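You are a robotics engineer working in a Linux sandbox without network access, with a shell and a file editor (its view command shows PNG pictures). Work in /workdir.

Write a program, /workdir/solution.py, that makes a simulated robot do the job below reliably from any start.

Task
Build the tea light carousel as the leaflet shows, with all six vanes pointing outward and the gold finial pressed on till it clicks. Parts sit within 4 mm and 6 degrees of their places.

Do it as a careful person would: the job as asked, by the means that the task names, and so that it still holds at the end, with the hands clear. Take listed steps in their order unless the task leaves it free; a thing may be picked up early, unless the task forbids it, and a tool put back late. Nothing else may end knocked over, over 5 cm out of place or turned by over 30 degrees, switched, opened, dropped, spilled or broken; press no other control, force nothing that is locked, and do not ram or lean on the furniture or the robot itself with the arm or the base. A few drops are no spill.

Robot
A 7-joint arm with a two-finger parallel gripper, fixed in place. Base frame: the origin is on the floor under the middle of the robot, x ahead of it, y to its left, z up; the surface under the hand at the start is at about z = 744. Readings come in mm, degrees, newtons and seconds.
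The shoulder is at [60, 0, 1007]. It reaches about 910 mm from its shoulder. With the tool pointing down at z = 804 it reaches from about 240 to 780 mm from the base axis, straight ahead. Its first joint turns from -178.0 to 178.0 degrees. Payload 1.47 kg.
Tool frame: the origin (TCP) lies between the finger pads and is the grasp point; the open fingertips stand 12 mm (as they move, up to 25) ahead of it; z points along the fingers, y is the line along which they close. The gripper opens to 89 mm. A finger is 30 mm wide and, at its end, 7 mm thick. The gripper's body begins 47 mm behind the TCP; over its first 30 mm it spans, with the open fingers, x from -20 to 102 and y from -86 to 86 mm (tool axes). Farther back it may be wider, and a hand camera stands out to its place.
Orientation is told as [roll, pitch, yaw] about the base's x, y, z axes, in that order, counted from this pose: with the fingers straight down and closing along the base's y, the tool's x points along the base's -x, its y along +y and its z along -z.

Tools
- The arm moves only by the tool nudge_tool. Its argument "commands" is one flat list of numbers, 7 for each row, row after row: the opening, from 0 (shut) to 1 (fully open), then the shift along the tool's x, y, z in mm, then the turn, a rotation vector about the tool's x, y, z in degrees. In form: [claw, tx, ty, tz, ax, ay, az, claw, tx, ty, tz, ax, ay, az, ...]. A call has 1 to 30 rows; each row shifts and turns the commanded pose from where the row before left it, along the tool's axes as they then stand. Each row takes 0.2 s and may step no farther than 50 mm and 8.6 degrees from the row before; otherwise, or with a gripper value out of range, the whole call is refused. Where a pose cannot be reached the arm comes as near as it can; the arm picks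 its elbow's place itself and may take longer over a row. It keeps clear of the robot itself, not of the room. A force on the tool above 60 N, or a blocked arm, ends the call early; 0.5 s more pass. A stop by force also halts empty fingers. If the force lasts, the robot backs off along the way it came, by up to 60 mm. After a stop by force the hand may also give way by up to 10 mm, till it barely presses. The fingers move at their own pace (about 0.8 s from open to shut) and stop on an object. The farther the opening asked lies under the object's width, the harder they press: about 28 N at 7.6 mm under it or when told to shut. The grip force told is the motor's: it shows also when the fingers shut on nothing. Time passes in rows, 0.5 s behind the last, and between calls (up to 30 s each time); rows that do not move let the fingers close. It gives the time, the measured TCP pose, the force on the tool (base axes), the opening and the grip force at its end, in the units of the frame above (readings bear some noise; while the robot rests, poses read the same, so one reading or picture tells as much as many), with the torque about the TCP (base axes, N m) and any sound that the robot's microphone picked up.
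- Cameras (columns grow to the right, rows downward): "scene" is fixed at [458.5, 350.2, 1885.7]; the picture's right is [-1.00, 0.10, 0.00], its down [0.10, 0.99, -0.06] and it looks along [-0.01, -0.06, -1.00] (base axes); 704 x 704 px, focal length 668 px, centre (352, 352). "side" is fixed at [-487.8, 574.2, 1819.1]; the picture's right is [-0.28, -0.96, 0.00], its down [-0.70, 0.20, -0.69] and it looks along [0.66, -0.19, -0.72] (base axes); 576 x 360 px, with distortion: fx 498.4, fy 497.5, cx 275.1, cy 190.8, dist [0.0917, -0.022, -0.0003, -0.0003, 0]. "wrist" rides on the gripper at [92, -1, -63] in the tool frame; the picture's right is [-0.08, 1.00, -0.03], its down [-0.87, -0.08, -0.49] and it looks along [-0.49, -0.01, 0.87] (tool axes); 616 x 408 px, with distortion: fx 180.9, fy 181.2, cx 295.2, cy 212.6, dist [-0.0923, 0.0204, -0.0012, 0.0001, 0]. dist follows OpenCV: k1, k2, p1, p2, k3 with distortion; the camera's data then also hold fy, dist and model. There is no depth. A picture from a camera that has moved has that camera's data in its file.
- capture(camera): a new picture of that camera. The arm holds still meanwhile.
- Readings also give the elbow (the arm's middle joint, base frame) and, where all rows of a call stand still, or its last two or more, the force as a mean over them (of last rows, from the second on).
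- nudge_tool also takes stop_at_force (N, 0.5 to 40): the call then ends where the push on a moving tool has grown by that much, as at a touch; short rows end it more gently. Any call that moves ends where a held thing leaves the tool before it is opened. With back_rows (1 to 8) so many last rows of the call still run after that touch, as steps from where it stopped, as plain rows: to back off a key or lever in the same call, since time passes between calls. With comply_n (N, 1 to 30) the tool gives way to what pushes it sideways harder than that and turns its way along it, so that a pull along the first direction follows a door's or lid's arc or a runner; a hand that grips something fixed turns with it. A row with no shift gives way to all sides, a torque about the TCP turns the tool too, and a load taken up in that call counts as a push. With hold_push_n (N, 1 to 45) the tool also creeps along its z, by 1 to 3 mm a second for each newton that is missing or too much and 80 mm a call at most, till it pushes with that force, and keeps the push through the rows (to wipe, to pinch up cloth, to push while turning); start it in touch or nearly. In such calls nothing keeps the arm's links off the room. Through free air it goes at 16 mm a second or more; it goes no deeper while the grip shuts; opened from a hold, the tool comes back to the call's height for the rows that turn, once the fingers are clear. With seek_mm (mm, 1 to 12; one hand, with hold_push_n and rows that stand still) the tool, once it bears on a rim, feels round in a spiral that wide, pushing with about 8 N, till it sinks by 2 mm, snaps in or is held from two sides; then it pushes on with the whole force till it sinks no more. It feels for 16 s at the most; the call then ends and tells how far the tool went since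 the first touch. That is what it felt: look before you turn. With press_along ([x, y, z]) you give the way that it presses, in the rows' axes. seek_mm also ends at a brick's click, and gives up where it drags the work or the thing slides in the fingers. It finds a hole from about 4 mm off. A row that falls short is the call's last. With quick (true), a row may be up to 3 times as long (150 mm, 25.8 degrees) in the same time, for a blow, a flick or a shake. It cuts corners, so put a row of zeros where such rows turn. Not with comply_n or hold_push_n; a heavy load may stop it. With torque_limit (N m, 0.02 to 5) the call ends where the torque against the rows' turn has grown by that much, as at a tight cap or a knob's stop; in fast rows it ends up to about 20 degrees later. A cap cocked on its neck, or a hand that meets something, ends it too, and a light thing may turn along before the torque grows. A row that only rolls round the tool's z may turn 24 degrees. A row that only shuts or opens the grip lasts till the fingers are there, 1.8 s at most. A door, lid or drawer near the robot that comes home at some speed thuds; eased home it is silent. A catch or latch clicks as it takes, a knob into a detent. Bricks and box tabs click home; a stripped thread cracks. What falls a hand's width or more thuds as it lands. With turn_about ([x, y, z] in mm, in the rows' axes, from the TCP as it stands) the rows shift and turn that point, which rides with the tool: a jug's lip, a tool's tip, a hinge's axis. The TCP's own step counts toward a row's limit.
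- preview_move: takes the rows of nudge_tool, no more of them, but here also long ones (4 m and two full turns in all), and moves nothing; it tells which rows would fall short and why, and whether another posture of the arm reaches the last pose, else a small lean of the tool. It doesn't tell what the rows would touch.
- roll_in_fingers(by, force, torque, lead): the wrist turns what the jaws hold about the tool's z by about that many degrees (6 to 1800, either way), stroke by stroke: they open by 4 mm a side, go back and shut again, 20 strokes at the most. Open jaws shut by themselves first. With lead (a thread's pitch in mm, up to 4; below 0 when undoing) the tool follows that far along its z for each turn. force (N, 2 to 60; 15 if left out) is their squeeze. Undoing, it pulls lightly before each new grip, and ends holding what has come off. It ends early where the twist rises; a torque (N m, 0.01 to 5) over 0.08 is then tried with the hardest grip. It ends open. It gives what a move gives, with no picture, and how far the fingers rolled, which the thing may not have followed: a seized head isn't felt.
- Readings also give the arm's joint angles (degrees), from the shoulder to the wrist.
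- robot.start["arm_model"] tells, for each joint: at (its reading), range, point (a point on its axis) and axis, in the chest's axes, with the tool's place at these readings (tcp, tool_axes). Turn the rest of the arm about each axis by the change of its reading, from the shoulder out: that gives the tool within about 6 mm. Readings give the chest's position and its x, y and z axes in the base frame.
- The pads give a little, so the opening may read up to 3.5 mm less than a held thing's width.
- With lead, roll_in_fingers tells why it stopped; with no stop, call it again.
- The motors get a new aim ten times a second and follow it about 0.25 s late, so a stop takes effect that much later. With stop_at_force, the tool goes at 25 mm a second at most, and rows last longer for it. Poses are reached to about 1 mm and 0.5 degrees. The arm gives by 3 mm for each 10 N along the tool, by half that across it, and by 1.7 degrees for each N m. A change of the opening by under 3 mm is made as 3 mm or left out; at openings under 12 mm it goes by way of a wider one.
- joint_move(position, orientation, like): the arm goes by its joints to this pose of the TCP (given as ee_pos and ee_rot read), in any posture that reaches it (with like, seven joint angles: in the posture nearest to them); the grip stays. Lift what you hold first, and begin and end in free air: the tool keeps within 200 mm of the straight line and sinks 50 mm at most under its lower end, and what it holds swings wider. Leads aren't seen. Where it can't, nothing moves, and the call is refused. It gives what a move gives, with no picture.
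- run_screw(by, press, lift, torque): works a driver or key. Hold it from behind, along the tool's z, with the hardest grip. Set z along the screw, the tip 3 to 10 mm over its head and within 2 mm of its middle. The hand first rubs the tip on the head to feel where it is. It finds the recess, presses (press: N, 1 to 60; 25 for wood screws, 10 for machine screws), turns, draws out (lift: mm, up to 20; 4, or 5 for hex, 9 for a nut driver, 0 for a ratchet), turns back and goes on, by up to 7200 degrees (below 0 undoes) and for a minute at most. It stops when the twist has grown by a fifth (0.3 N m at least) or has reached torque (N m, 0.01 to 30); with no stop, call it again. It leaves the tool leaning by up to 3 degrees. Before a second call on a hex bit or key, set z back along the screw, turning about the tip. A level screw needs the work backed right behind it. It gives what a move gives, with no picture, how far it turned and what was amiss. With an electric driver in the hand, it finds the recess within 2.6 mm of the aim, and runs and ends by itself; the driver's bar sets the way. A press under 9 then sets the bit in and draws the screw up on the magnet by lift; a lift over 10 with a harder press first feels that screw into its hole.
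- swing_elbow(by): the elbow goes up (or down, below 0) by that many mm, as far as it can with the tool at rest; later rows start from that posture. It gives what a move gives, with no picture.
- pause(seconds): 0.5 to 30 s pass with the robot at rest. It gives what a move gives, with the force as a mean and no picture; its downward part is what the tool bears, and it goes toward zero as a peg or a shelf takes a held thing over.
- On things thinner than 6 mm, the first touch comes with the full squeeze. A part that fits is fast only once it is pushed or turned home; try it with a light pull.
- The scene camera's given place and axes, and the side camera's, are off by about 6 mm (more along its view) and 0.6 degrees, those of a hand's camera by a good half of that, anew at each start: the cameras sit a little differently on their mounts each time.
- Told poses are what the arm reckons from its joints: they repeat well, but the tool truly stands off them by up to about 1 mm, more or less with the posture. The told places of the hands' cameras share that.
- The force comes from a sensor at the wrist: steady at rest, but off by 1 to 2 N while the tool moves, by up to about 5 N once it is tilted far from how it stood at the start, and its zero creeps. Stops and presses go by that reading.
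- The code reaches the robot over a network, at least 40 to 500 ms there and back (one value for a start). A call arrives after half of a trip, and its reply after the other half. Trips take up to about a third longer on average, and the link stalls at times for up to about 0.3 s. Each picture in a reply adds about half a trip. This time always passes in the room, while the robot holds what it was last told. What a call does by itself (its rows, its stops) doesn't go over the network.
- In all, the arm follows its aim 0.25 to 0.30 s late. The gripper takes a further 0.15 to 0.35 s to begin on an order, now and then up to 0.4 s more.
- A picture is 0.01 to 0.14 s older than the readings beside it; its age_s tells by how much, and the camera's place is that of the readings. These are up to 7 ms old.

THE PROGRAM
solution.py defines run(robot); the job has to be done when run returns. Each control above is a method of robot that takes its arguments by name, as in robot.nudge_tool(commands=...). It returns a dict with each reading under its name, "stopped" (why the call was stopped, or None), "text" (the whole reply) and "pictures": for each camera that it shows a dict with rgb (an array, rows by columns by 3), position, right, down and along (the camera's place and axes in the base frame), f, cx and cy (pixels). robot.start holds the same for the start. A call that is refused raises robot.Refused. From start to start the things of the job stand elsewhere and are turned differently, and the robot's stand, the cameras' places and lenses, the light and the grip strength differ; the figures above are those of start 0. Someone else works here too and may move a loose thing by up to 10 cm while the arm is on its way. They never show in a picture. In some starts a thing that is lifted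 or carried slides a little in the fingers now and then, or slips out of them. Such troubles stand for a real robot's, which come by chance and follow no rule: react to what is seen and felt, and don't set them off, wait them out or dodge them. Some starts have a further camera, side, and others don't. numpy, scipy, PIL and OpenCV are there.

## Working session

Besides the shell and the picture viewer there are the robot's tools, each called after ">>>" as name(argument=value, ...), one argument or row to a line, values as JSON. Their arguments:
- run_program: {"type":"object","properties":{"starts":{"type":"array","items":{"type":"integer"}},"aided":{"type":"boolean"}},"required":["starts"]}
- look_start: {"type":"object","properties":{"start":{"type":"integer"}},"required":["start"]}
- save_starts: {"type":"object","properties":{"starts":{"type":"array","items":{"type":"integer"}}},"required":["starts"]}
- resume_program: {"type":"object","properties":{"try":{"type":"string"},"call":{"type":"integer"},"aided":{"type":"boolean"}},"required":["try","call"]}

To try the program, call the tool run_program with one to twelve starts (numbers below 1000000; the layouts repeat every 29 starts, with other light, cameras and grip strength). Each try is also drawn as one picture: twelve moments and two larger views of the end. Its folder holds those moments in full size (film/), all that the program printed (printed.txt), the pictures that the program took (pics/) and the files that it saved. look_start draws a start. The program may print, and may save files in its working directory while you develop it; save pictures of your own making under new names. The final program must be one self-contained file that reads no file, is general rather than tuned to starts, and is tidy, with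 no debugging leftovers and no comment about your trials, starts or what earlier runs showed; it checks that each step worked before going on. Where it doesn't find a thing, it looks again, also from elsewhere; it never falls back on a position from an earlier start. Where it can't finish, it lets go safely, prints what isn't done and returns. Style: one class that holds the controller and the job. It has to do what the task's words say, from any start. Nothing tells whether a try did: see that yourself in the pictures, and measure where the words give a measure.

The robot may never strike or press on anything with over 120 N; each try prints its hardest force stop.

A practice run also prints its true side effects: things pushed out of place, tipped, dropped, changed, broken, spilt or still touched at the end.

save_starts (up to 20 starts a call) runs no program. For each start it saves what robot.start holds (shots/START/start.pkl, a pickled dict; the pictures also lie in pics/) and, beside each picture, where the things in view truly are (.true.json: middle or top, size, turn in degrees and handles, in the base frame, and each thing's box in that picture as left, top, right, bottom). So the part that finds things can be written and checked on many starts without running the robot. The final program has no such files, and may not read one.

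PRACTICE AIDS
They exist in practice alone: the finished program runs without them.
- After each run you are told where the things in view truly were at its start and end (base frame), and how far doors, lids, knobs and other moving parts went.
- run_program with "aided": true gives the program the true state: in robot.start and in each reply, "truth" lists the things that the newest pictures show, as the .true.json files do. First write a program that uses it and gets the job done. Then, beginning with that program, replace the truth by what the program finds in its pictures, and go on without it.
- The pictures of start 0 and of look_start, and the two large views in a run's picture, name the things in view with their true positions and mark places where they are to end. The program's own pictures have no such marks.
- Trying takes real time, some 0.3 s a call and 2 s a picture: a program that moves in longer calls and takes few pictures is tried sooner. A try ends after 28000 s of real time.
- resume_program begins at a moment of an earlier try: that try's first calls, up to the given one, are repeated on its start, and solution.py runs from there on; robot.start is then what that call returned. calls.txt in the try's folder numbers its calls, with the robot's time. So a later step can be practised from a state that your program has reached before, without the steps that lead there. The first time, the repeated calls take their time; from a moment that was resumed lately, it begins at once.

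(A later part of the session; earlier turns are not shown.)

View /workdir/v/a.png

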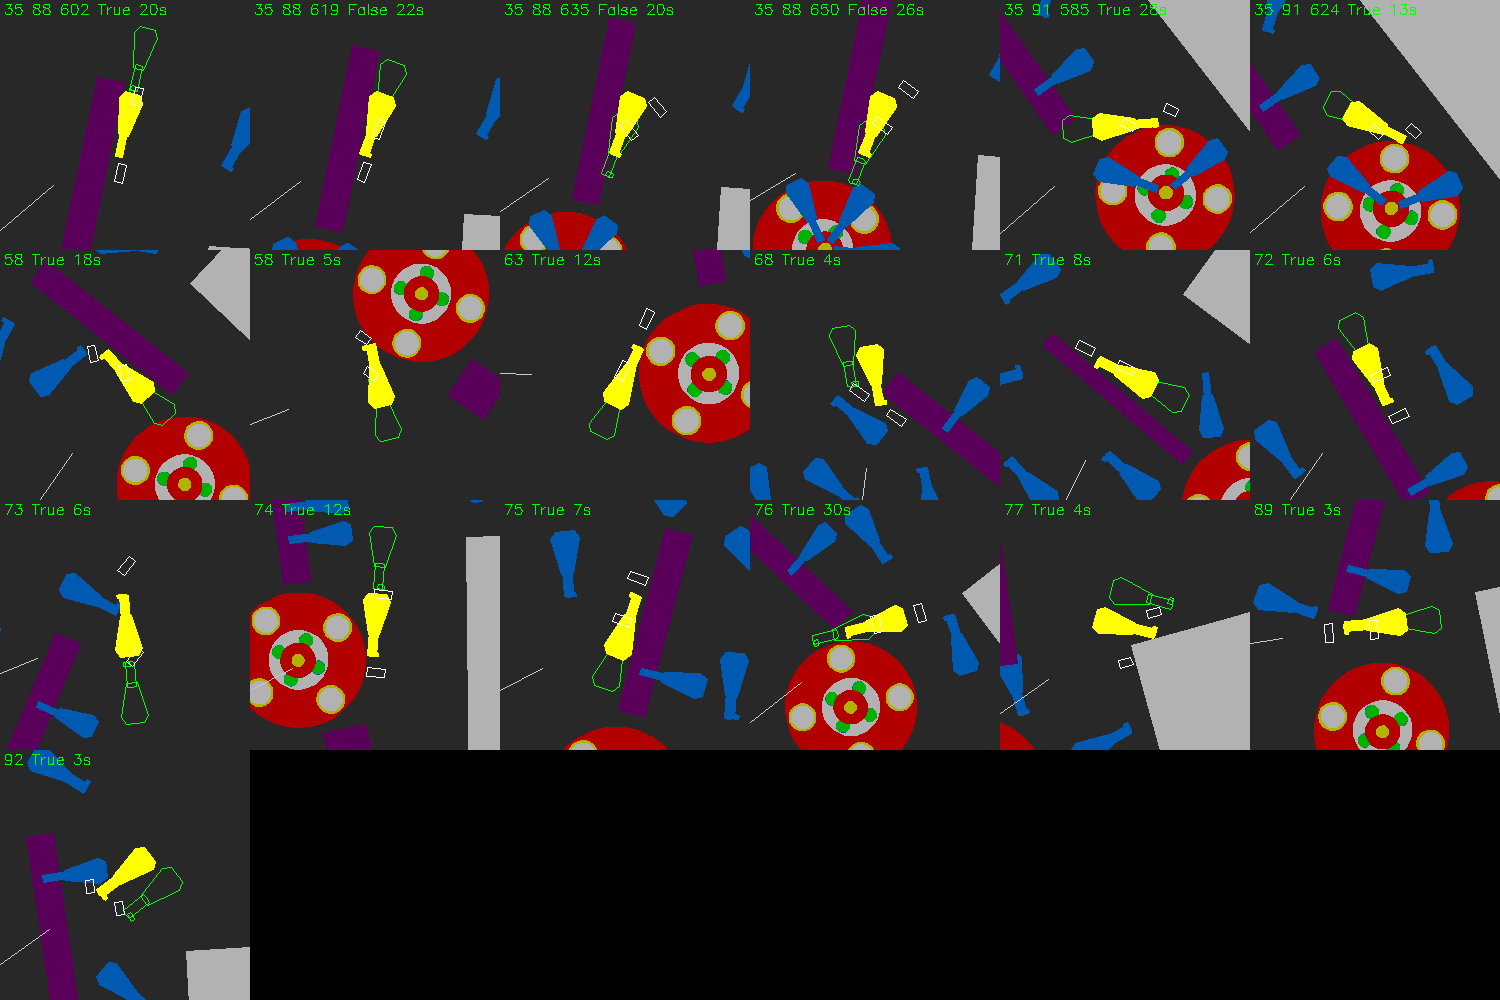

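>>> run_program(
  starts=[88,91,74,76,93,94,95,96,97,98,99,100],
)

```text
start 88: the program ran to its end; ended at 1283 s after 696 calls; force stops 0; side effects: none; picture: runs/037_start88/film.png
truly, at the start (base frame, mm): carousel base middle [492.0, 111.0, 767.0], turned -98.0 degrees; tea light middle [298.0, -192.0, 750.0], turned -135.0 degrees; tea light middle [429.0, -369.0, 750.0], turned -98.0 degrees; tea light middle [421.0, -276.0, 750.0], turned -154.0 degrees; tea light middle [601.0, -405.0, 750.0], turned -43.0 degrees; carousel spindle middle [449.0, -111.0, 849.0], turned -30.0 degrees; turntable middle [387.0, 374.0, 756.0], turned 145.0 degrees; fir tree middle [703.0, 152.0, 771.0], turned -23.0 degrees; fir tree middle [663.0, 102.0, 771.0], turned -75.0 degrees; fir tree middle [342.0, -288.0, 771.0], turned -164.0 degrees; fir tree middle [505.0, -294.0, 771.0], turned -105.0 degrees; vane hub middle [625.0, 605.0, 750.0], turned 86.0 degrees; wooden vane middle [665.0, 255.0, 749.0], turned 72.0 degrees; wooden vane middle [410.0, 572.0, 749.0], turned 120.0 degrees; wooden vane middle [606.0, 454.0, 755.0], turned 77.0 degrees; wooden vane middle [343.0, 193.0, 749.0], turned -83.0 degrees
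truly, at the end (base frame, mm): carousel base middle [492.0, 111.0, 767.0], turned -98.0 degrees; tea light middle [559.0, 160.0, 770.0], turned -68.0 degrees; tea light middle [442.0, 177.0, 770.0], turned -35.0 degrees; tea light middle [542.0, 43.0, 770.0], turned -131.0 degrees; tea light middle [425.0, 60.0, 770.0], turned 19.0 degrees; carousel spindle middle [493.0, 110.0, 863.0], turned -97.0 degrees; turntable middle [492.0, 110.0, 815.0], turned 63.0 degrees; fir tree middle [462.0, 126.0, 836.0], turned 11.0 degrees; fir tree middle [523.0, 94.0, 835.0], turned 4.0 degrees; fir tree middle [477.0, 79.0, 836.0], turned 145.0 degrees; fir tree middle [508.0, 140.0, 836.0], turned 32.0 degrees; vane hub middle [493.0, 110.0, 942.0], turned 54.0 degrees; wooden vane middle [520.0, 49.0, 949.0], turned -66.0 degrees; wooden vane middle [533.0, 163.0, 950.0], turned 54.0 degrees; wooden vane middle [427.0, 117.0, 950.0], turned 174.0 degrees; wooden vane middle [559.0, 102.0, 949.0], turned -6.0 degrees

start 91: the program ran to its end; ended at 1811 s after 947 calls; force stops 0; side effects: none; picture: runs/037_start91/film.png
truly, at the start (base frame, mm): carousel base middle [595.0, 297.0, 755.0], turned -50.0 degrees; tea light middle [708.0, 19.0, 738.0], turned 155.0 degrees; tea light middle [301.0, 267.0, 738.0], turned 11.0 degrees; tea light middle [781.0, -103.0, 738.0], turned 23.0 degrees; tea light middle [371.0, 223.0, 738.0], turned 124.0 degrees; carousel spindle middle [642.0, 141.0, 837.0], turned -31.0 degrees; turntable middle [270.0, 366.0, 744.0], turned -26.0 degrees; fir tree middle [778.0, 188.0, 759.0], turned 85.0 degrees; fir tree middle [494.0, -21.0, 759.0], turned -60.0 degrees; fir tree middle [584.0, -18.0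, 759.0], turned -98.0 degrees; fir tree middle [416.0, 75.0, 759.0], turned -173.0 degrees; vane hub middle [434.0, 263.0, 738.0], turned 150.0 degrees; wooden vane middle [412.0, 632.0, 737.0], turned 74.0 degrees; wooden vane middle [123.0, 577.0, 737.0], turned -68.0 degrees; wooden vane middle [272.0, 752.0, 737.0], turned 72.0 degrees; wooden vane middle [237.0, 500.0, 737.0], turned 33.0 degrees
truly, at the end (base frame, mm): carousel base middle [595.0, 297.0, 755.0], turned -50.0 degrees; tea light middle [588.0, 214.0, 758.0], turned -174.0 degrees; tea light middle [678.0, 291.0, 758.0], turned 97.0 degrees; tea light middle [511.0, 305.0, 758.0], turned -30.0 degrees; tea light middle [601.0, 381.0, 758.0], turned 134.0 degrees; carousel spindle middle [596.0, 298.0, 851.0], turned -49.0 degrees; turntable middle [595.0, 298.0, 803.0], turned -27.0 degrees; fir tree middle [611.0, 328.0, 824.0], turned -89.0 degrees; fir tree middle [627.0, 282.0, 824.0], turned 165.0 degrees; fir tree middle [603.0, 279.0, 821.0], turned 162.0 degrees; fir tree middle [565.0, 314.0, 824.0], turned -68.0 degrees; vane hub middle [597.0, 298.0, 931.0], turned 56.0 degrees; wooden vane middle [626.0, 238.0, 939.0], turned -64.0 degrees; wooden vane middle [634.0, 353.0, 938.0], turned 56.0 degrees; wooden vane middle [663.0, 293.0, 938.0], turned -4.0 degrees; wooden vane middle [567.0, 358.0, 939.0], turned 116.0 degrees

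start 74: the program ran to its end; ended at 1188 s after 604 calls; force stops 0; side effects: none; picture: runs/037_start74/film.png
truly, at the start (base frame, mm): carousel base middle [419.0, 192.0, 768.0], turned -96.0 degrees; tea light middle [549.0, -286.0, 752.0], turned -97.0 degrees; tea light middle [538.0, -92.0, 752.0], turned 157.0 degrees; tea light middle [235.0, 260.0, 752.0], turned -47.0 degrees; tea light middle [603.0, 146.0, 752.0], turned 152.0 degrees; carousel spindle middle [499.0, 47.0, 848.0], turned 163.0 degrees; turntable middle [245.0, 377.0, 758.0], turned 176.0 degrees; fir tree middle [339.0, -72.0, 772.0], turned 169.0 degrees; fir tree middle [760.0, -137.0, 772.0], turned -174.0 degrees; fir tree middle [276.0, -2.0, 772.0], turned -50.0 degrees; fir tree middle [458.0, -224.0, 772.0], turned -46.0 degrees; vane hub middle [471.0, -103.0, 752.0], turned -51.0 degrees; wooden vane middle [668.0, 475.0, 751.0], turned -24.0 degrees; wooden vane middle [523.0, 578.0, 751.0], turned 72.0 degrees; wooden vane middle [340.0, 713.0, 751.0], turned 109.0 degrees; wooden vane middle [446.0, 439.0, 770.0], turned 7.0 degrees
truly, at the end (base frame, mm): carousel base middle [419.0, 192.0, 768.0], turned -96.0 degrees; tea light middle [356.0, 141.0, 771.0], turned -102.0 degrees; tea light middle [470.0, 130.0, 771.0], turned -152.0 degrees; tea light middle [481.0, 244.0, 771.0], turned 55.0 degrees; tea light middle [366.0, 255.0, 771.0], turned 163.0 degrees; carousel spindle middle [419.0, 192.0, 861.0], turned 143.0 degrees; turntable middle [419.0, 193.0, 815.0], turned 161.0 degrees; fir tree middle [451.0, 181.0, 835.0], turned 88.0 degrees; fir tree middle [408.0, 161.0, 835.0], turned -148.0 degrees; fir tree middle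 [429.0, 224.0, 835.0], turned -9.0 degrees; fir tree middle [387.0, 204.0, 835.0], turned 131.0 degrees; vane hub middle [419.0, 192.0, 938.0], turned 101.0 degrees; wooden vane middle [370.0, 150.0, 947.0], turned -139.0 degrees; wooden vane middle [431.0, 129.0, 946.0], turned -79.0 degrees; wooden vane middle [468.0, 235.0, 946.0], turned 41.0 degrees; wooden vane middle [407.0, 256.0, 946.0], turned 101.0 degrees

start 76: the program ran to its end; ended at 1042 s after 608 calls; force stops 0; side effects: none; picture: runs/037_start76/film.png
truly, at the start (base frame, mm): carousel base middle [489.0, 231.0, 766.0], turned -33.0 degrees; tea light middle [726.0, 209.0, 750.0], turned 1.0 degrees; tea light middle [512.0, -21.0, 750.0], turned 60.0 degrees; tea light middle [607.0, 116.0, 750.0], turned 153.0 degrees; tea light middle [359.0, 136.0, 750.0], turned -78.0 degrees; carousel spindle middle [669.0, 19.0, 844.0], turned -156.0 degrees; turntable middle [298.0, 270.0, 756.0], turned 144.0 degrees; fir tree middle [599.0, -23.0, 770.0], turned -57.0 degrees; fir tree middle [707.0, -99.0, 770.0], turned 45.0 degrees; fir tree middle [711.0, -50.0, 770.0], turned 19.0 degrees; fir tree middle [811.0, 1.0, 770.0], turned 138.0 degrees; vane hub middle [667.0, -230.0, 750.0], turned 52.0 degrees; wooden vane middle [266.0, 606.0, 750.0], turned 57.0 degrees; wooden vane middle [430.0, 654.0, 750.0], turned 137.0 degrees; wooden vane middle [660.0, 332.0, 750.0], turned -73.0 degrees; wooden vane middle [424.0, 481.0, 768.0], turned 47.0 degrees
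truly, at the end (base frame, mm): carousel base middle [489.0, 231.0, 766.0], turned -33.0 degrees; tea light middle [411.0, 215.0, 769.0], turned -78.0 degrees; tea light middle [505.0, 153.0, 769.0], turned 52.0 degrees; tea light middle [474.0, 309.0, 769.0], turned 164.0 degrees; tea light middle [567.0, 247.0, 769.0], turned 9.0 degrees; carousel spindle middle [489.0, 231.0, 857.0], turned -106.0 degrees; turntable middle [489.0, 232.0, 812.0], turned 155.0 degrees; fir tree middle [502.0, 261.0, 832.0], turned -104.0 degrees; fir tree middle [460.0, 245.0, 832.0], turned -57.0 degrees; fir tree middle [518.0, 218.0, 832.0], turned -80.0 degrees; fir tree middle [475.0, 202.0, 832.0], turned 157.0 degrees; vane hub middle [489.0, 231.0, 932.0], turned 160.0 degrees; wooden vane middle [430.0, 253.0, 940.0], turned 160.0 degrees; wooden vane middle [537.0, 272.0, 940.0], turned 40.0 degrees; wooden vane middle [440.0, 191.0, 940.0], turned -140.0 degrees; wooden vane middle [548.0, 210.0, 940.0], turned -20.0 degrees

start 93: the program ran to its end; ended at 1412 s after 660 calls; force stops 0; side effects: none; picture: runs/037_start93/film.png
truly, at the start (base frame, mm): carousel base middle [495.0, 78.0, 764.0], turned -79.0 degrees; tea light middle [444.0, -261.0, 748.0], turned -9.0 degrees; tea light middle [381.0, -187.0, 748.0], turned -73.0 degrees; tea light middle [352.0, -97.0, 748.0], turned 45.0 degrees; tea light middle [632.0, -342.0, 748.0], turned -64.0 degrees; carousel spindle middle [572.0, -147.0, 842.0], turned -48.0 degrees; turntable middle [324.0, 248.0, 753.0], turned 151.0 degrees; fir tree middle [676.0, -185.0, 767.0], turned -83.0 degrees; fir tree middle [680.0, -12.0, 767.0], turned 68.0 degrees; fir tree middle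 [628.0, 92.0, 767.0], turned 133.0 degrees; fir tree middle [462.0, -391.0, 767.0], turned -117.0 degrees; vane hub middle [305.0, -312.0, 748.0], turned 54.0 degrees; wooden vane middle [679.0, 392.0, 747.0], turned -64.0 degrees; wooden vane middle [491.0, 606.0, 747.0], turned 131.0 degrees; wooden vane middle [557.0, 390.0, 765.0], turned 0.0 degrees; wooden vane middle [567.0, 296.0, 747.0], turned 103.0 degrees
truly, at the end (base frame, mm): carousel base middle [495.0, 78.0, 764.0], turned -79.0 degrees; tea light middle [452.0, 12.0, 766.0], turned -105.0 degrees; tea light middle [539.0, 145.0, 766.0], turned -62.0 degrees; tea light middle [561.0, 35.0, 766.0], turned 144.0 degrees; tea light middle [429.0, 123.0, 766.0], turned 40.0 degrees; carousel spindle middle [495.0, 78.0, 855.0], turned -101.0 degrees; turntable middle [495.0, 78.0, 809.0], turned 149.0 degrees; fir tree middle [468.0, 95.0, 829.0], turned 170.0 degrees; fir tree middle [479.0, 51.0, 829.0], turned -140.0 degrees; fir tree middle [523.0, 61.0, 829.0], turned 24.0 degrees; fir tree middle [513.0, 106.0, 829.0], turned -28.0 degrees; vane hub middle [496.0, 79.0, 930.0], turned -124.0 degrees; wooden vane middle [523.0, 22.0, 937.0], turned -64.0 degrees; wooden vane middle [558.0, 74.0, 937.0], turned -4.0 degrees; wooden vane middle [468.0, 136.0, 937.0], turned 116.0 degrees; wooden vane middle [460.0, 27.0, 938.0], turned -124.0 degrees

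start 94: the program ran to its end; ended at 1140 s after 635 calls; force stops 0; side effects: none; picture: runs/037_start94/film.png
truly, at the start (base frame, mm): carousel base middle [542.0, 69.0, 771.0], turned 92.0 degrees; tea light middle [406.0, -201.0, 754.0], turned -150.0 degrees; tea light middle [542.0, -242.0, 754.0], turned 73.0 degrees; tea light middle [319.0, 14.0, 754.0], turned -148.0 degrees; tea light middle [718.0, -220.0, 754.0], turned -162.0 degrees; carousel spindle middle [542.0, -160.0, 852.0], turned -158.0 degrees; turntable middle [321.0, 236.0, 760.0], turned 4.0 degrees; fir tree middle [602.0, -262.0, 775.0], turned -21.0 degrees; fir tree middle [345.0, -85.0, 775.0], turned -28.0 degrees; fir tree middle [711.0, -314.0, 775.0], turned 170.0 degrees; fir tree middle [456.0, -380.0, 775.0], turned 176.0 degrees; vane hub middle [685.0, -128.0, 754.0], turned 80.0 degrees; wooden vane middle [282.0, 497.0, 753.0], turned -107.0 degrees; wooden vane middle [587.0, 557.0, 753.0], turned -7.0 degrees; wooden vane middle [601.0, 276.0, 753.0], turned -98.0 degrees; wooden vane middle [624.0, 416.0, 753.0], turned 14.0 degrees
truly, at the end (base frame, mm): carousel base middle [542.0, 69.0, 771.0], turned 92.0 degrees; tea light middle [603.0, 12.0, 774.0], turned -122.0 degrees; tea light middle [481.0, 126.0, 774.0], turned 150.0 degrees; tea light middle [599.0, 129.0, 774.0], turned -159.0 degrees; tea light middle [485.0, 8.0, 774.0], turned 113.0 degrees; carousel spindle middle [542.0, 70.0, 866.0], turned -161.0 degrees; turntable middle [542.0, 69.0, 819.0], turned 138.0 degrees; fir tree middle [518.0, 92.0, 839.0], turned -153.0 degrees; fir tree middle [566.0, 95.0, 839.0], turned -38.0 degrees; fir tree middle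 [520.0, 45.0, 839.0], turned -82.0 degrees; fir tree middle [568.0, 47.0, 839.0], turned 90.0 degrees; vane hub middle [543.0, 70.0, 944.0], turned 152.0 degrees; wooden vane middle [485.0, 102.0, 952.0], turned 152.0 degrees; wooden vane middle [600.0, 39.0, 952.0], turned -29.0 degrees; wooden vane middle [544.0, 4.0, 953.0], turned -88.0 degrees; wooden vane middle [486.0, 36.0, 953.0], turned -149.0 degrees

start 95: the program ran to its end; ended at 1168 s after 642 calls; force stops 0; side effects: none; picture: runs/037_start95/film.png
truly, at the start (base frame, mm): carousel base middle [424.0, 284.0, 756.0], turned -33.0 degrees; tea light middle [671.0, 124.0, 739.0], turned -40.0 degrees; tea light middle [638.0, -99.0, 739.0], turned -155.0 degrees; tea light middle [439.0, 23.0, 739.0], turned 180.0 degrees; tea light middle [519.0, 125.0, 739.0], turned -12.0 degrees; carousel spindle middle [587.0, 186.0, 838.0], turned -78.0 degrees; turntable middle [206.0, 383.0, 745.0], turned -137.0 degrees; fir tree middle [684.0, 4.0, 760.0], turned -141.0 degrees; fir tree middle [657.0, 242.0, 760.0], turned 151.0 degrees; fir tree middle [501.0, 70.0, 760.0], turned -110.0 degrees; fir tree middle [645.0, 318.0, 760.0], turned -124.0 degrees; vane hub middle [155.0, 566.0, 739.0], turned 112.0 degrees; wooden vane middle [217.0, 765.0, 738.0], turned -18.0 degrees; wooden vane middle [361.0, 608.0, 738.0], turned -147.0 degrees; wooden vane middle [84.0, 484.0, 738.0], turned -103.0 degrees; wooden vane middle [52.0, 701.0, 738.0], turned -55.0 degrees
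truly, at the end (base frame, mm): carousel base middle [424.0, 284.0, 756.0], turned -33.0 degrees; tea light middle [342.0, 268.0, 759.0], turned -116.0 degrees; tea light middle [441.0, 202.0, 759.0], turned -97.0 degrees; tea light middle [507.0, 301.0, 759.0], turned -111.0 degrees; tea light middle [408.0, 367.0, 759.0], turned -79.0 degrees; carousel spindle middle [425.0, 284.0, 852.0], turned -34.0 degrees; turntable middle [425.0, 284.0, 804.0], turned 89.0 degrees; fir tree middle [426.0, 319.0, 825.0], turned 22.0 degrees; fir tree middle [425.0, 250.0, 825.0], turned -47.0 degrees; fir tree middle [460.0, 284.0, 825.0], turned -69.0 degrees; fir tree middle [391.0, 285.0, 825.0], turned 114.0 degrees; vane hub middle [425.0, 285.0, 932.0], turned 12.0 degrees; wooden vane middle [404.0, 221.0, 940.0], turned -108.0 degrees; wooden vane middle [446.0, 348.0, 940.0], turned 72.0 degrees; wooden vane middle [381.0, 335.0, 940.0], turned 132.0 degrees; wooden vane middle [491.0, 299.0, 940.0], turned 12.0 degrees

start 96: the program ran to its end; ended at 1115 s after 613 calls; force stops 0; side effects: none; picture: runs/037_start96/film.png
truly, at the start (base frame, mm): carousel base middle [532.0, -116.0, 754.0], turned 75.0 degrees; tea light middle [350.0, -168.0, 739.0], turned 33.0 degrees; tea light middle [327.0, -385.0, 739.0], turned -79.0 degrees; tea light middle [586.0, -527.0, 739.0], turned -110.0 degrees; tea light middle [600.0, -256.0, 739.0], turned -118.0 degrees; carousel spindle middle [470.0, -274.0, 833.0], turned -49.0 degrees; turntable middle [354.0, -70.0, 744.0], turned -17.0 degrees; fir tree middle [543.0, -371.0, 758.0], turned -162.0 degrees; fir tree middle [332.0, -297.0, 758.0], turned -116.0 degrees; fir tree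 middle [564.0, -418.0, 758.0], turned 113.0 degrees; fir tree middle [757.0, -440.0, 758.0], turned -64.0 degrees; vane hub middle [299.0, 158.0, 739.0], turned 101.0 degrees; wooden vane middle [524.0, 383.0, 738.0], turned -115.0 degrees; wooden vane middle [369.0, 389.0, 738.0], turned 111.0 degrees; wooden vane middle [361.0, 212.0, 738.0], turned 167.0 degrees; wooden vane middle [603.0, 166.0, 738.0], turned 42.0 degrees
truly, at the end (base frame, mm): carousel base middle [582.0, -108.0, 754.0], turned 75.0 degrees; tea light middle [652.0, -68.0, 757.0], turned 93.0 degrees; tea light middle [622.0, -178.0, 757.0], turned -48.0 degrees; tea light middle [513.0, -148.0, 757.0], turned -11.0 degrees; tea light middle [542.0, -40.0, 757.0], turned 166.0 degrees; carousel spindle middle [582.0, -108.0, 846.0], turned -83.0 degrees; turntable middle [583.0, -108.0, 800.0], turned 31.0 degrees; fir tree middle [599.0, -136.0, 820.0], turned 111.0 degrees; fir tree middle [611.0, -92.0, 820.0], turned -39.0 degrees; fir tree middle [566.0, -80.0, 820.0], turned 5.0 degrees; fir tree middle [555.0, -125.0, 820.0], turned -33.0 degrees; vane hub middle [583.0, -108.0, 921.0], turned -62.0 degrees; wooden vane middle [549.0, -162.0, 929.0], turned -122.0 degrees; wooden vane middle [613.0, -165.0, 929.0], turned -62.0 degrees; wooden vane middle [617.0, -55.0, 929.0], turned 58.0 degrees; wooden vane middle [553.0, -52.0, 929.0], turned 118.0 degrees

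start 97: the program ran to its end; ended at 1235 s after 660 calls; force stops 0; side effects: none; picture: runs/037_start97/film.png
truly, at the start (base frame, mm): carousel base middle [447.0, 351.0, 763.0], turned 141.0 degrees; tea light middle [484.0, 153.0, 747.0], turned -49.0 degrees; tea light middle [572.0, 151.0, 747.0], turned -118.0 degrees; tea light middle [385.0, 185.0, 747.0], turned -5.0 degrees; tea light middle [520.0, 195.0, 747.0], turned -85.0 degrees; carousel spindle middle [615.0, 228.0, 841.0], turned 4.0 degrees; turntable middle [120.0, 383.0, 753.0], turned 42.0 degrees; fir tree middle [446.0, 26.0, 767.0], turned 164.0 degrees; fir tree middle [657.0, 31.0, 767.0], turned 1.0 degrees; fir tree middle [633.0, 132.0, 767.0], turned -174.0 degrees; fir tree middle [531.0, 56.0, 767.0], turned 6.0 degrees; vane hub middle [265.0, 251.0, 747.0], turned 162.0 degrees; wooden vane middle [157.0, 746.0, 746.0], turned -174.0 degrees; wooden vane middle [94.0, 611.0, 746.0], turned -43.0 degrees; wooden vane middle [268.0, 630.0, 765.0], turned 51.0 degrees; wooden vane middle [-54.0, 489.0, 746.0], turned 119.0 degrees
truly, at the end (base frame, mm): carousel base middle [500.0, 397.0, 763.0], turned 140.0 degrees; tea light middle [508.0, 318.0, 766.0], turned 19.0 degrees; tea light middle [421.0, 389.0, 766.0], turned -96.0 degrees; tea light middle [579.0, 405.0, 766.0], turned 58.0 degrees; tea light middle [492.0, 476.0, 766.0], turned -103.0 degrees; carousel spindle middle [501.0, 396.0, 854.0], turned 41.0 degrees; turntable middle [500.0, 397.0, 808.0], turned -176.0 degrees; fir tree middle [498.0, 429.0, 828.0], turned -148.0 degrees; fir tree middle [532.0, 399.0, 828.0], turned 93.0 degrees; fir tree middle [468.0, 394.0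, 828.0], turned 54.0 degrees; fir tree middle [503.0, 364.0, 828.0], turned -180.0 degrees; vane hub middle [501.0, 396.0, 929.0], turned -133.0 degrees; wooden vane middle [544.0, 442.0, 937.0], turned 47.0 degrees; wooden vane middle [440.0, 409.0, 937.0], turned 168.0 degrees; wooden vane middle [520.0, 336.0, 936.0], turned -73.0 degrees; wooden vane middle [459.0, 349.0, 936.0], turned -133.0 degrees

start 98: the program ran to its end; ended at 1374 s after 715 calls; force stops 0; side effects: none; picture: runs/037_start98/film.png
truly, at the start (base frame, mm): carousel base middle [469.0, -152.0, 758.0], turned 5.0 degrees; tea light middle [314.0, -263.0, 742.0], turned 178.0 degrees; tea light middle [415.0, -377.0, 742.0], turned -108.0 degrees; tea light middle [522.0, -462.0, 742.0], turned 15.0 degrees; tea light middle [392.0, -302.0, 742.0], turned -74.0 degrees; carousel spindle middle [562.0, -336.0, 839.0], turned 158.0 degrees; turntable middle [350.0, 40.0, 747.0], turned 56.0 degrees; fir tree middle [619.0, -496.0, 762.0], turned 14.0 degrees; fir tree middle [309.0, -413.0, 762.0], turned -131.0 degrees; fir tree middle [349.0, -366.0, 762.0], turned 81.0 degrees; fir tree middle [640.0, -444.0, 762.0], turned -109.0 degrees; vane hub middle [324.0, 218.0, 742.0], turned 149.0 degrees; wooden vane middle [644.0, 262.0, 741.0], turned -20.0 degrees; wooden vane middle [344.0, 363.0, 741.0], turned 67.0 degrees; wooden vane middle [731.0, 173.0, 741.0], turned -23.0 degrees; wooden vane middle [540.0, 143.0, 760.0], turned -15.0 degrees
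truly, at the end (base frame, mm): carousel base middle [469.0, -152.0, 758.0], turned 5.0 degrees; tea light middle [522.0, -89.0, 761.0], turned -106.0 degrees; tea light middle [416.0, -215.0, 761.0], turned -138.0 degrees; tea light middle [406.0, -98.0, 761.0], turned 49.0 degrees; tea light middle [533.0, -205.0, 761.0], turned -26.0 degrees; carousel spindle middle [469.0, -152.0, 853.0], turned 79.0 degrees; turntable middle [469.0, -152.0, 806.0], turned 25.0 degrees; fir tree middle [438.0, -167.0, 826.0], turned 42.0 degrees; fir tree middle [484.0, -183.0, 826.0], turned 148.0 degrees; fir tree middle [500.0, -137.0, 826.0], turned 134.0 degrees; fir tree middle [455.0, -121.0, 826.0], turned -79.0 degrees; vane hub middle [470.0, -152.0, 931.0], turned 37.0 degrees; wooden vane middle [462.0, -87.0, 940.0], turned 97.0 degrees; wooden vane middle [477.0, -218.0, 939.0], turned -83.0 degrees; wooden vane middle [417.0, -192.0, 940.0], turned -143.0 degrees; wooden vane middle [523.0, -113.0, 939.0], turned 37.0 degrees

start 99: the program ran to its end; ended at 1240 s after 637 calls; force stops 0; side effects: none; picture: runs/037_start99/film.png
truly, at the start (base frame, mm): carousel base middle [497.0, -88.0, 764.0], turned 69.0 degrees; tea light middle [509.0, -431.0, 748.0], turned -102.0 degrees; tea light middle [460.0, -411.0, 748.0], turned -38.0 degrees; tea light middle [281.0, -229.0, 748.0], turned 42.0 degrees; tea light middle [416.0, 157.0, 748.0], turned 145.0 degrees; carousel spindle middle [489.0, -324.0, 846.0], turned -138.0 degrees; turntable middle [337.0, 102.0, 754.0], turned -179.0 degrees; fir tree middle [281.0, -443.0, 768.0], turned -65.0 degrees; fir tree middle [305.0, -396.0, 768.0], turned 37.0 degrees;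 fir tree middle [330.0, -286.0, 768.0], turned -166.0 degrees; fir tree middle [491.0, -254.0, 768.0], turned 174.0 degrees; vane hub middle [379.0, -593.0, 748.0], turned 153.0 degrees; wooden vane middle [586.0, 344.0, 747.0], turned 168.0 degrees; wooden vane middle [690.0, 75.0, 747.0], turned -40.0 degrees; wooden vane middle [352.0, 269.0, 747.0], turned 27.0 degrees; wooden vane middle [407.0, 365.0, 747.0], turned 147.0 degrees
truly, at the end (base frame, mm): carousel base middle [497.0, -88.0, 764.0], turned 69.0 degrees; tea light middle [422.0, -122.0, 767.0], turned -98.0 degrees; tea light middle [463.0, -13.0, 767.0], turned 5.0 degrees; tea light middle [573.0, -54.0, 767.0], turned 128.0 degrees; tea light middle [532.0, -164.0, 767.0], turned 122.0 degrees; carousel spindle middle [498.0, -88.0, 860.0], turned -158.0 degrees; turntable middle [498.0, -88.0, 812.0], turned -139.0 degrees; fir tree middle [476.0, -63.0, 833.0], turned -161.0 degrees; fir tree middle [472.0, -110.0, 833.0], turned -153.0 degrees; fir tree middle [524.0, -66.0, 833.0], turned -64.0 degrees; fir tree middle [520.0, -114.0, 833.0], turned 92.0 degrees; vane hub middle [498.0, -88.0, 938.0], turned -93.0 degrees; wooden vane middle [502.0, -22.0, 946.0], turned 87.0 degrees; wooden vane middle [494.0, -154.0, 946.0], turned -93.0 degrees; wooden vane middle [443.0, -52.0, 947.0], turned 147.0 degrees; wooden vane middle [439.0, -118.0, 947.0], turned -153.0 degrees

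start 100: the program ran to its end; ended at 658 s after 345 calls; force stops 0; side effects: none; picture: runs/037_start100/film.png
truly, at the start (base frame, mm): carousel base middle [531.0, 353.0, 771.0], turned 45.0 degrees; tea light middle [764.0, -89.0, 755.0], turned 42.0 degrees; tea light middle [253.0, 456.0, 755.0], turned 98.0 degrees; tea light middle [706.0, 36.0, 755.0], turned 146.0 degrees; tea light middle [439.0, 182.0, 755.0], turned 135.0 degrees; carousel spindle middle [704.0, 236.0, 853.0], turned -100.0 degrees; turntable middle [279.0, 296.0, 760.0], turned 25.0 degrees; fir tree middle [476.0, 141.0, 775.0], turned -19.0 degrees; fir tree middle [656.0, 120.0, 775.0], turned -34.0 degrees; fir tree middle [650.0, 171.0, 775.0], turned 54.0 degrees; fir tree middle [832.0, 286.0, 775.0], turned 23.0 degrees; vane hub middle [571.0, 73.0, 755.0], turned 140.0 degrees; wooden vane middle [177.0, 711.0, 754.0], turned 30.0 degrees; wooden vane middle [463.0, 527.0, 754.0], turned -88.0 degrees; wooden vane middle [335.0, 635.0, 754.0], turned 160.0 degrees; wooden vane middle [181.0, 395.0, 754.0], turned -48.0 degrees
truly, at the end (base frame, mm): carousel base middle [531.0, 353.0, 771.0], turned 45.0 degrees; tea light middle [447.0, 352.0, 774.0], turned 58.0 degrees; tea light middle [531.0, 437.0, 774.0], turned 157.0 degrees; tea light middle [531.0, 269.0, 774.0], turned 135.0 degrees; tea light middle [614.0, 353.0, 774.0], turned -178.0 degrees; carousel spindle middle [531.0, 355.0, 867.0], turned -112.0 degrees; turntable middle [531.0, 354.0, 819.0], turned 77.0 degrees; fir tree middle [564.0, 347.0, 840.0], turned -169.0 degrees; fir tree middle [539.0, 387.0, 839.0], turned 136.0 degrees; fir tree middle [497.0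, 361.0, 840.0], turned -55.0 degrees; fir tree middle [1015.0, 334.0, 756.0], turned -38.0 degrees; vane hub middle [571.0, 73.0, 755.0], turned 140.0 degrees; wooden vane middle [177.0, 711.0, 754.0], turned 30.0 degrees; wooden vane middle [463.0, 527.0, 754.0], turned -88.0 degrees; wooden vane middle [335.0, 635.0, 754.0], turned 160.0 degrees; wooden vane middle [181.0, 395.0, 754.0], turned -48.0 degrees
```

```bash
cd /workdir; dev/q 037
```

```text
## 037_start100
tree  ! 304 left the tool ['heard: thud'] [0.8, 0.6, 0.4]
tree tree (1 to go): the tree cannot be reached.
tree tree (1 to go): the tree cannot be reached.
tree tree (1 to go): the tree cannot be reached.
tree tree (1 to go): the tree cannot be reached.
tree tree (1 to go): the tree cannot be reached.
tree tree (1 to go): the tree cannot be reached.
tree tree (1 to go): the tree cannot be reached.
tree tree (1 to go): the tree cannot be reached.
tree Not done: tree (1 to go) and the steps after it.
tree END tree (1 to go) cpu 111 real 806
## 037_start74
vane 392 PD; vane 465 PD; vane 589 lean [ 2.17 -0.86 186.18]
vane 602 lean [ 0.85 -0.19 186.28]
vane END None cpu 175 real 1339
## 037_start76
tree 218 feel False off [ 0.48 -0.05 6.67] F [-0.2, -0.8, 1.2]
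fini 356 PD; vane 437 PD; vane 592 lean [ 1.71 1.35 181.56]
vane 606 lean [ -0.39 0.45 181.43]
vane END None cpu 162 real 1260
## 037_start88
tea tea light (2 to go): a tea light is not where it was seen.
tree  ! 250 left the tool ['heard: thud'] [0.6, -0.2, -0.5]
tree 291 recognise tree {} False 0.29 [ 568. -266. 742.] [0. 0. 0.] 1.0
tree tree (2 to go): a tree is not where it was seen.
vane 434 PD; vane 487 PD; vane 497 DRAG [596.46 408.59 763.06]
vane 519 PD; vane 618 recognise vane {} True 0.979 [ 532. -251. 761.] [25.78 1.75 0.39] 0.85
vane 680 lean [ 3.04 1.7 190.87]
vane 694 lean [ 1.67 -0.54 190.88]
vane END None cpu 225 real 1473
## 037_start91
turn 174 recognise turntable {} False 0.14 [270. 365. 731.] [0. 0. 0.] 1.0
turn turntable (1 to go): a turntable is not where it was seen.
fini 366 PD; vane 416 PD; vane  ! 460 left the tool ['heard: thud'] [-0.7, -0.3, 0.4]
vane 488 recognise vane {} False 0.31 [678. 387. 737.] [0. 0. 0.] 0.17
vane vane (5 to go): a vane is not where it was seen.
vane 540 recognise vane {} False 0.03 [397. 605. 749.] [0. 0. 0.] 0.86
vane vane (4 to go): a vane is not where it was seen.
vane 560 recognise vane {} False 0.03 [539. 385. 749.] [0. 0. 0.] 0.86
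vane vane (4 to go): a vane is not where it was seen.
vane 611 recognise vane {} False 0.09 [539. 385. 749.] [0. 0. 0.] 0.86
vane vane (3 to go): a vane is not where it was seen.
vane vane (3 to go): the vane cannot be reached.
vane vane (3 to go): the vane cannot be reached.
vane 718 recognise vane {} False 0.12 [199. 820. 749.] [0. 0. 0.] 0.86
vane vane (2 to go): a vane is not where it was seen.
vane vane (2 to go): the vane cannot be reached.
vane vane (2 to go): the vane cannot be reached.
vane 785 TURN vane -95.05
vane vane (2 to go): the hub cannot be turned.
vane 801 TURN vane -95.34
vane 822 TURN vane -45.35
vane 853 inhand False [-0.03 0.06 -0. ] [ 0.02 -0.06 -0.07] [-0.38 0.06] 0.3
vane 855 inhand True [1.91 0.06 2.18] [ 0.27 0.58 -0.08] [-0.35 0.1 ] 0.45
vane 855 bearer [ 1.66 -1.45 -1.45] [ 1.27 1.12 -12.37] tilt [ 1.2 -0.81] [0.48 0.5 ]
vane 857 feel False off [ 0.45 0.41 28.43] F [-1.6, 0.2, 1.2]
vane vane (2 to go): the vane met something over its seat.
vane 858 PD; vane 863 feel False off [-0.7 -0.97 63.74] F [-1.4, -1.2, 0.1]
vane 931 lean [ 3.49 -0.3 192.22]
vane 945 lean [ 2.53 0.79 192.4 ]
vane END None cpu 243 real 1834
## 037_start93
fini  ! 358 left the tool ['heard: thud'] [0.0, -0.6, 0.8]
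vane 441 PD; vane 457 PD; vane  ! 459 left the tool ['heard: thud'] [0.0, -0.4, 0.4]
vane 601 PD; vane 614 recognise vane {} True 0.88 [ 486. -303. 758.] [23.66 4.63 -0.01] 0.86
vane 644 lean [ 3.07 1.32 181.39]
vane 658 lean [ 0.39 0.15 181.07]
vane END None cpu 180 real 1498
## 037_start94
vane 420 PD; vane 440 PD; vane 457 PD; vane 619 lean [ 2.48 1.13 189.99]
vane 633 lean [ 0.82 1.52 189.92]
vane END None cpu 173 real 1314
## 037_start95
tree 322 feel False off [0. 0.68 7.01] F [0.0, 0.3, 0.0]
fini 387 seat 0.76 [0.07 0.39 2.45] [-0.36 -0.01 0.26]
fini 390 feel False off [0.51 0.57 9.41] F [-0.1, 0.2, -0.1]
vane 408 inhand False [-0.28 2.12 -0.38] [-0.23 0.21 0.05]
vane 409 PD; vane 425 PD; vane 485 feel False off [0.76 0.39 9.48] F [-0.2, -0.1, -0.9]
vane 605 feel False off [ 0.03 -0.41 13.63] F [-0.3, 0.0, -0.7]
vane 626 lean [ 2.36 1.55 191.91]
vane 640 lean [ 0.03 0.3 191.76]
vane END None cpu 172 real 1394
## 037_start96
tea 43 bearer [0. 0. 0.] [0. 0. 0.] tilt [0. 0.] [0.03 0.04]
tea tea light (4 to go): the base is not where it was.
tea 44 PD; vane 597 lean [ 2.79 -1.15 181.67]
vane 611 lean [ 0.88 0.42 181.85]
vane END None cpu 175 real 1284
## 037_start97
 6 survey {'vane': 1}
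 9 sight 0.53 [441.12 363.54 729.63] [-0.19 0.55 6.33]
tea 43 bearer [0. 0. 0.] [0. 0. 0.] tilt [0. 0.] [0.02 0.01]
tea tea light (4 to go): the base is not where it was.
tea 44 PD; fini 386 PD; fini 418 bearer [ 0.24 -0.18 0.38] [ 0.59 -0.52 1.02] tilt [-0.52 -0.58] [0.5 0.49]
fini 418 seat 0.51 [ 0.11 -0.04 2.23] [-0.08 0.73 -0.46]
vane 521 recognise vane {} True 0.38 [-34. 442. 748.] [ 71.34 -84.33 -0.02] -0.28
vane 532 PD; vane 578 PD; vane 645 lean [ 1.62 -0.43 180.91]
vane 658 lean [ 1.45 -0.49 180.96]
vane END None cpu 184 real 1409
## 037_start98
fini 352 PD; vane 403 PD; vane 419 PD; vane  ! 424 left the tool [] [1.3, -1.0, -0.5]
vane 493 OTHERWAY vane -0.86
vane 495 OTHERWAY vane -0.86
vane 501 PD; vane 513 recognise vane {} True 0.923 [595. 139. 754.] [-35.97 43.49 1.64] 0.85
vane  ! 529 left the tool ['heard: thud, thud'] [0.0, -0.1, -0.2]
vane 548 PD; vane 567 PD; vane 579 recognise vane {} True 0.911 [655. 113. 752.] [24.01 17.31 0.06] 0.86
vane 699 lean [ 2.76 -0.23 189.84]
vane 713 lean [ 0.61 -0.13 189.93]
vane END None cpu 221 real 1538
## 037_start99
turn  ! 179 left the tool [] [-0.3, 1.0, -0.1]
vane 413 PD; vane 460 PD; vane 621 lean [ 2.67 1. 190.08]
vane 635 lean [ 0.63 0.14 190.11]
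vane END None cpu 178 real 1379
```

```bash
cd /workdir; cat dev/w; dev/w 37 100 290 320; echo; grep -nE "===== tree|seat|!" runs/037_start91/printed.txt | sed 's/  */ /g' | awk -F: '{print $2 $3 $4}' | awk '($1>190 && $1<335) || ($1=="!" && $2>190 && $2<335)' | cut -c1-110; dev/w 37 91 450 500; cat dev/slips
```

```text
#!/usr/bin/env python3
# w run start from to : prints between call numbers
import sys,re,glob
r,s,a,b=sys.argv[1:5];n=0
for l in open(glob.glob(f'/workdir/runs/{int(r):03d}_start{s}')[0]+'/printed.txt'):
    m=re.match(r'(?:  ! )?(\d+) ',l);n=int(m.group(1)) if m else n
    if int(a)<=n<=int(b) and l.strip() and 'touch []' not in l: print(re.sub(r'^(\d+) \d+s',r'\1',re.sub(' +',' ',l.strip()))[:160])
290 bearer [-0.25 0.24 -0.03] [-0.17 -0.5 -0.89] tilt [0.11 1.04] [0.74 0.73]
290 seat 0.69 [-0.2 0.03 -0.09] [ 0.24 -0.27 -0.74]
290 ===== tree
290 plan True 16.14 az 165 z [ 0.54 -0.15 -0.83] gc 0.6 cpu 0.4
297 recognise tree {} True 0.89 [831. 286. 746.] [-1.43 0.14 -0.06] 1.0
297 plan True 15.74 az 163 z [ 0.54 -0.16 -0.83] gc 0.6 cpu 0.4
300 feel True off [-0.02 -0.07 0.75] F [0.9, 0.6, 0.5]
301 fingers 0.0 21.8 27.8 F [0.9, 0.5, 0.5]
302 inhand False [-0.04 -0.17 -0.52] [0.12 0.1 0.03]
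! 304 stopped in row 14: the held thing left the tool ['heard: thud'] [0.8, 0.6, 0.4]
tree (1 to go): the tree left the fingers.
308 feel True off [-0.23 0.29 -1.38] F [1.0, 0.9, 0.0]
311 survey {}
311 ===== tree
311 plan True inf cpu 0.1
311 plan False inf cpu 0.2
tree (1 to go): the tree cannot be reached.
312 feel True off [ 0.24 -0.24 0.1 ] F [0.1, 0.7, 0.1]
315 survey {}
315 ===== tree
315 plan True inf cpu 0.1
315 plan False inf cpu 0.2
tree (1 to go): the tree cannot be reached.
316 feel True off [-0.2 0.04 0.42] F [0.1, 0.9, -0.1]
319 survey {}
319 ===== tree
319 plan True inf cpu 0.0
319 plan False inf cpu 0.2
tree (1 to go): the tree cannot be reached.
320 feel True off [ 0.62 -0.62 -0.16] F [0.0, 1.0, 0.0]

 ! 201 stopped in row 16 touch [] [-1.4, 0.0, 0.6]
207 378s seat 0.78 [-0.32 0.3 0.21] [ 0.23 -0.11 0.06]
207 378s ===== tree
237 436s seat 0.76 [-0.44 0.04 -0.23] [-0.21 -0.26 -2.64]
237 436s ===== tree
267 500s seat 0.71 [-0.09 0.04 0.04] [-0.06 -0.05 0.27]
267 500s ===== tree
295 555s seat 0.74 [-0.1 0.09 -0.05] [ 0.17 -0.13 0.13]
295 555s ===== tree
325 616s seat 0.7 [-0.3 -0.06 -0.07] [-0.06 -0.09 -1.18]
453 recognise vane {} True 0.87 [393. 464. 764.] [0.57 0.1 1.86] 0.999
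453 plan True 5.12 az 35 z [-0.02 -0.03 -1. ] gc 1.9 cpu 0.9
456 feel True off [0.36 0.47 0.14] F [-0.6, -0.5, 0.5]
457 fingers 0.0 10.8 28.1 F [-0.5, -0.4, 0.6]
458 inhand False [0.09 0.01 0.62] [-1.09 -0.18 0.19]
! 460 stopped in row 18: the held thing left the tool ['heard: thud'] [-0.7, -0.3, 0.4]
vane (5 to go): the vane left the fingers.
464 feel True off [-1.15 -1.25 -1.4 ] F [-0.8, -0.3, 0.0]
482 survey {}
482 ===== vane
482 plan True inf cpu 0.0
482 plan False inf cpu 1.0
488 recognise vane {} False 0.31 [678. 387. 737.] [0. 0. 0.] 0.17
vane (5 to go): a vane is not where it was seen.
489 feel True off [-0.3 -0.49 0.41] F [-0.9, -0.1, 0.1]
#!/usr/bin/env python3
import glob,re,sys
lo=int(sys.argv[1]) if sys.argv[1:] else 0
for d in sorted(glob.glob('/workdir/runs/*')):
    if int(d.split('/')[-1][:3])<lo: continue
    try: L=open(d+'/printed.txt').read().split('\n')
    except: continue
    C={}
    for l in open(d+'/calls.txt'):
        m=re.match(r'\s*(\d+)',l)
        if m: C[int(m.group(1))]=l.strip()
    g=None;sim=False;picks=0
    for i,l in enumerate(L):
        m=re.match(r'(\d+) (\d+)s +fingers (\S+) (\S+) (\S+)',l)
        if m and float(m.group(5))>1.2: g=(int(m.group(1)),int(m.group(2)));sim=False;picks+=1
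        if 'SIMDROP' in l: sim=True
        m=re.match(r'(?:  ! )?(\d+) ',l)
        if m: n=int(m.group(1))
        if 'left the fingers' in l and not sim: print(d.split('/')[-1],l.split('the ')[1].split(' left')[0],'pick',picks,'grip',g,'n',n,C.get(n,'')[:50])
```

```bash
cd /workdir; cat dev/ends; dev/w 37 91 845 900; dev/x "
R=Run((37,91));ims=[]
for n,e in R.L.items():
    if e['cam']=='scene' and n>400:
        j,v=R.at(n,'after');p=j.the('base').pose.p+60*UP
        im=overlay(v,[(t.kind.shape,t.pose) for t in j.loose('vane')],v.project(p),190*v.pixels_per_mm(p),250);cv2.putText(im,f'{n}',(3,14),0,0.5,(0,255,255));ims.append(im)
print(len(ims));cv2.imwrite('v/a.png',mont(ims[:2]+ims[2:-4][::max(1,(len(ims)-6)//6)][:6]+ims[-4:],6))
"
```

```text
#!/usr/bin/env python3
# montage of the last film frame round the carousel
exec(open('/workdir/dev/tl.py').read())
ims=[]
for d in sorted(glob.glob('/workdir/runs/%03d_*'%int(sys.argv[1]))):
    im=cv2.imread(sorted(glob.glob(d+'/film/*.png'))[-1]);v=View(dict(json.load(open(sorted(glob.glob(d+'/pics/*scene.json'))[0])),rgb=im[:,:,::-1]))
    m=cv2.GaussianBlur((v.paints['red']*v.table_mask()).astype(np.float32),(0,0),25);y,x=np.unravel_index(m.argmax(),m.shape)
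    z=1.5;im=cv2.warpAffine(im,np.array([[z,0,150-z*x],[0,z,160-z*y]]),(300,300),flags=cv2.INTER_CUBIC)
    cv2.putText(im,d.split('_')[-1],(3,14),0,0.5,(0,255,255));ims.append(im)
cv2.imwrite('/workdir/v/a.png',mont(ims,min(4,len(ims))))
845 fingers 0.0 11.2 27.7 F [-1.3, -0.8, 0.3]
853 inhand False [-0.03 0.06 -0. ] [ 0.02 -0.06 -0.07] [-0.38 0.06] 0.3
855 inhand True [1.91 0.06 2.18] [ 0.27 0.58 -0.08] [-0.35 0.1 ] 0.45
855 bearer [ 1.66 -1.45 -1.45] [ 1.27 1.12 -12.37] tilt [ 1.2 -0.81] [0.48 0.5 ]
857 feel False off [ 0.45 0.41 28.43] F [-1.6, 0.2, 1.2]
vane (2 to go): the vane met something over its seat.
858 feel True off [ 0.25 -0.73 -0.4 ] F [-1.2, -0.8, 0.0]
858 PUTDOWN
863 feel False off [-0.7 -0.97 63.74] F [-1.4, -1.2, 0.1]
864 fingers 44.64 44.8 0.1 F [-1.3, -1.0, 0.5]
869 survey {}
869 ===== vane
869 plan True 14.04 az 33 z [ 0.08 -0.41 -0.91] gc 2.0 cpu 0.7
876 recognise vane {} True 1.08 [198. 477. 749.] [ 0.19 -1.55 -0.02] 0.86
876 plan True 11.68 az 33 z [ 0.14 -0.49 -0.86] gc 1.2 cpu 0.7
879 feel True off [0.53 0.21 0.02] F [-1.6, -0.9, 0.0]
880 fingers 0.0 10.8 27.5 F [-1.7, -0.8, 0.2]
881 inhand False [0.46 0.16 0.18] [-1.16 -0.21 0.1 ]
886 inhand True [ 0.15 -0.23 0.17] [-0.6 -3.99 0.07] [-0.57 0.42] 0.71
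888 inhand False [0.03 0.13 0.01] [-1.02 -0.41 -0.24] [-0.05 0.06] 0.63
888 bearer [ 1.18 -2.55 1.67] [-0.89 -0.48 2.78] tilt [0.74 0.12] [0.73 0.7 ]
890 feel True off [-0.22 0.13 0.16] F [-1.6, -0.9, 0.8]
891 bearer [-0.02 0.07 -0.04] [0.17 0.14 0.06] tilt [ 0.88 -0.04] [0.72 0.7 0.73]
892 feel True off [0.37 0.3 1.78] F [-1.6, -0.6, 2.9]
893 fingers 15.64 16.0 0.1 F [-1.5, -0.7, 0.4]
898 bearer [-0.15 1.23 -0.28] [-1.61 0.26 0.25] tilt [1.14 1.57] [0.63 0.69]
898 seat 0.76 [ 0.15 -0.22 0.88] [-1.33 1.57 -0.01]
898 ===== vane
898 plan True 16.22 az 132 z [-0.37 -0.31 -0.88] gc 2.9 cpu 0.7
22
```

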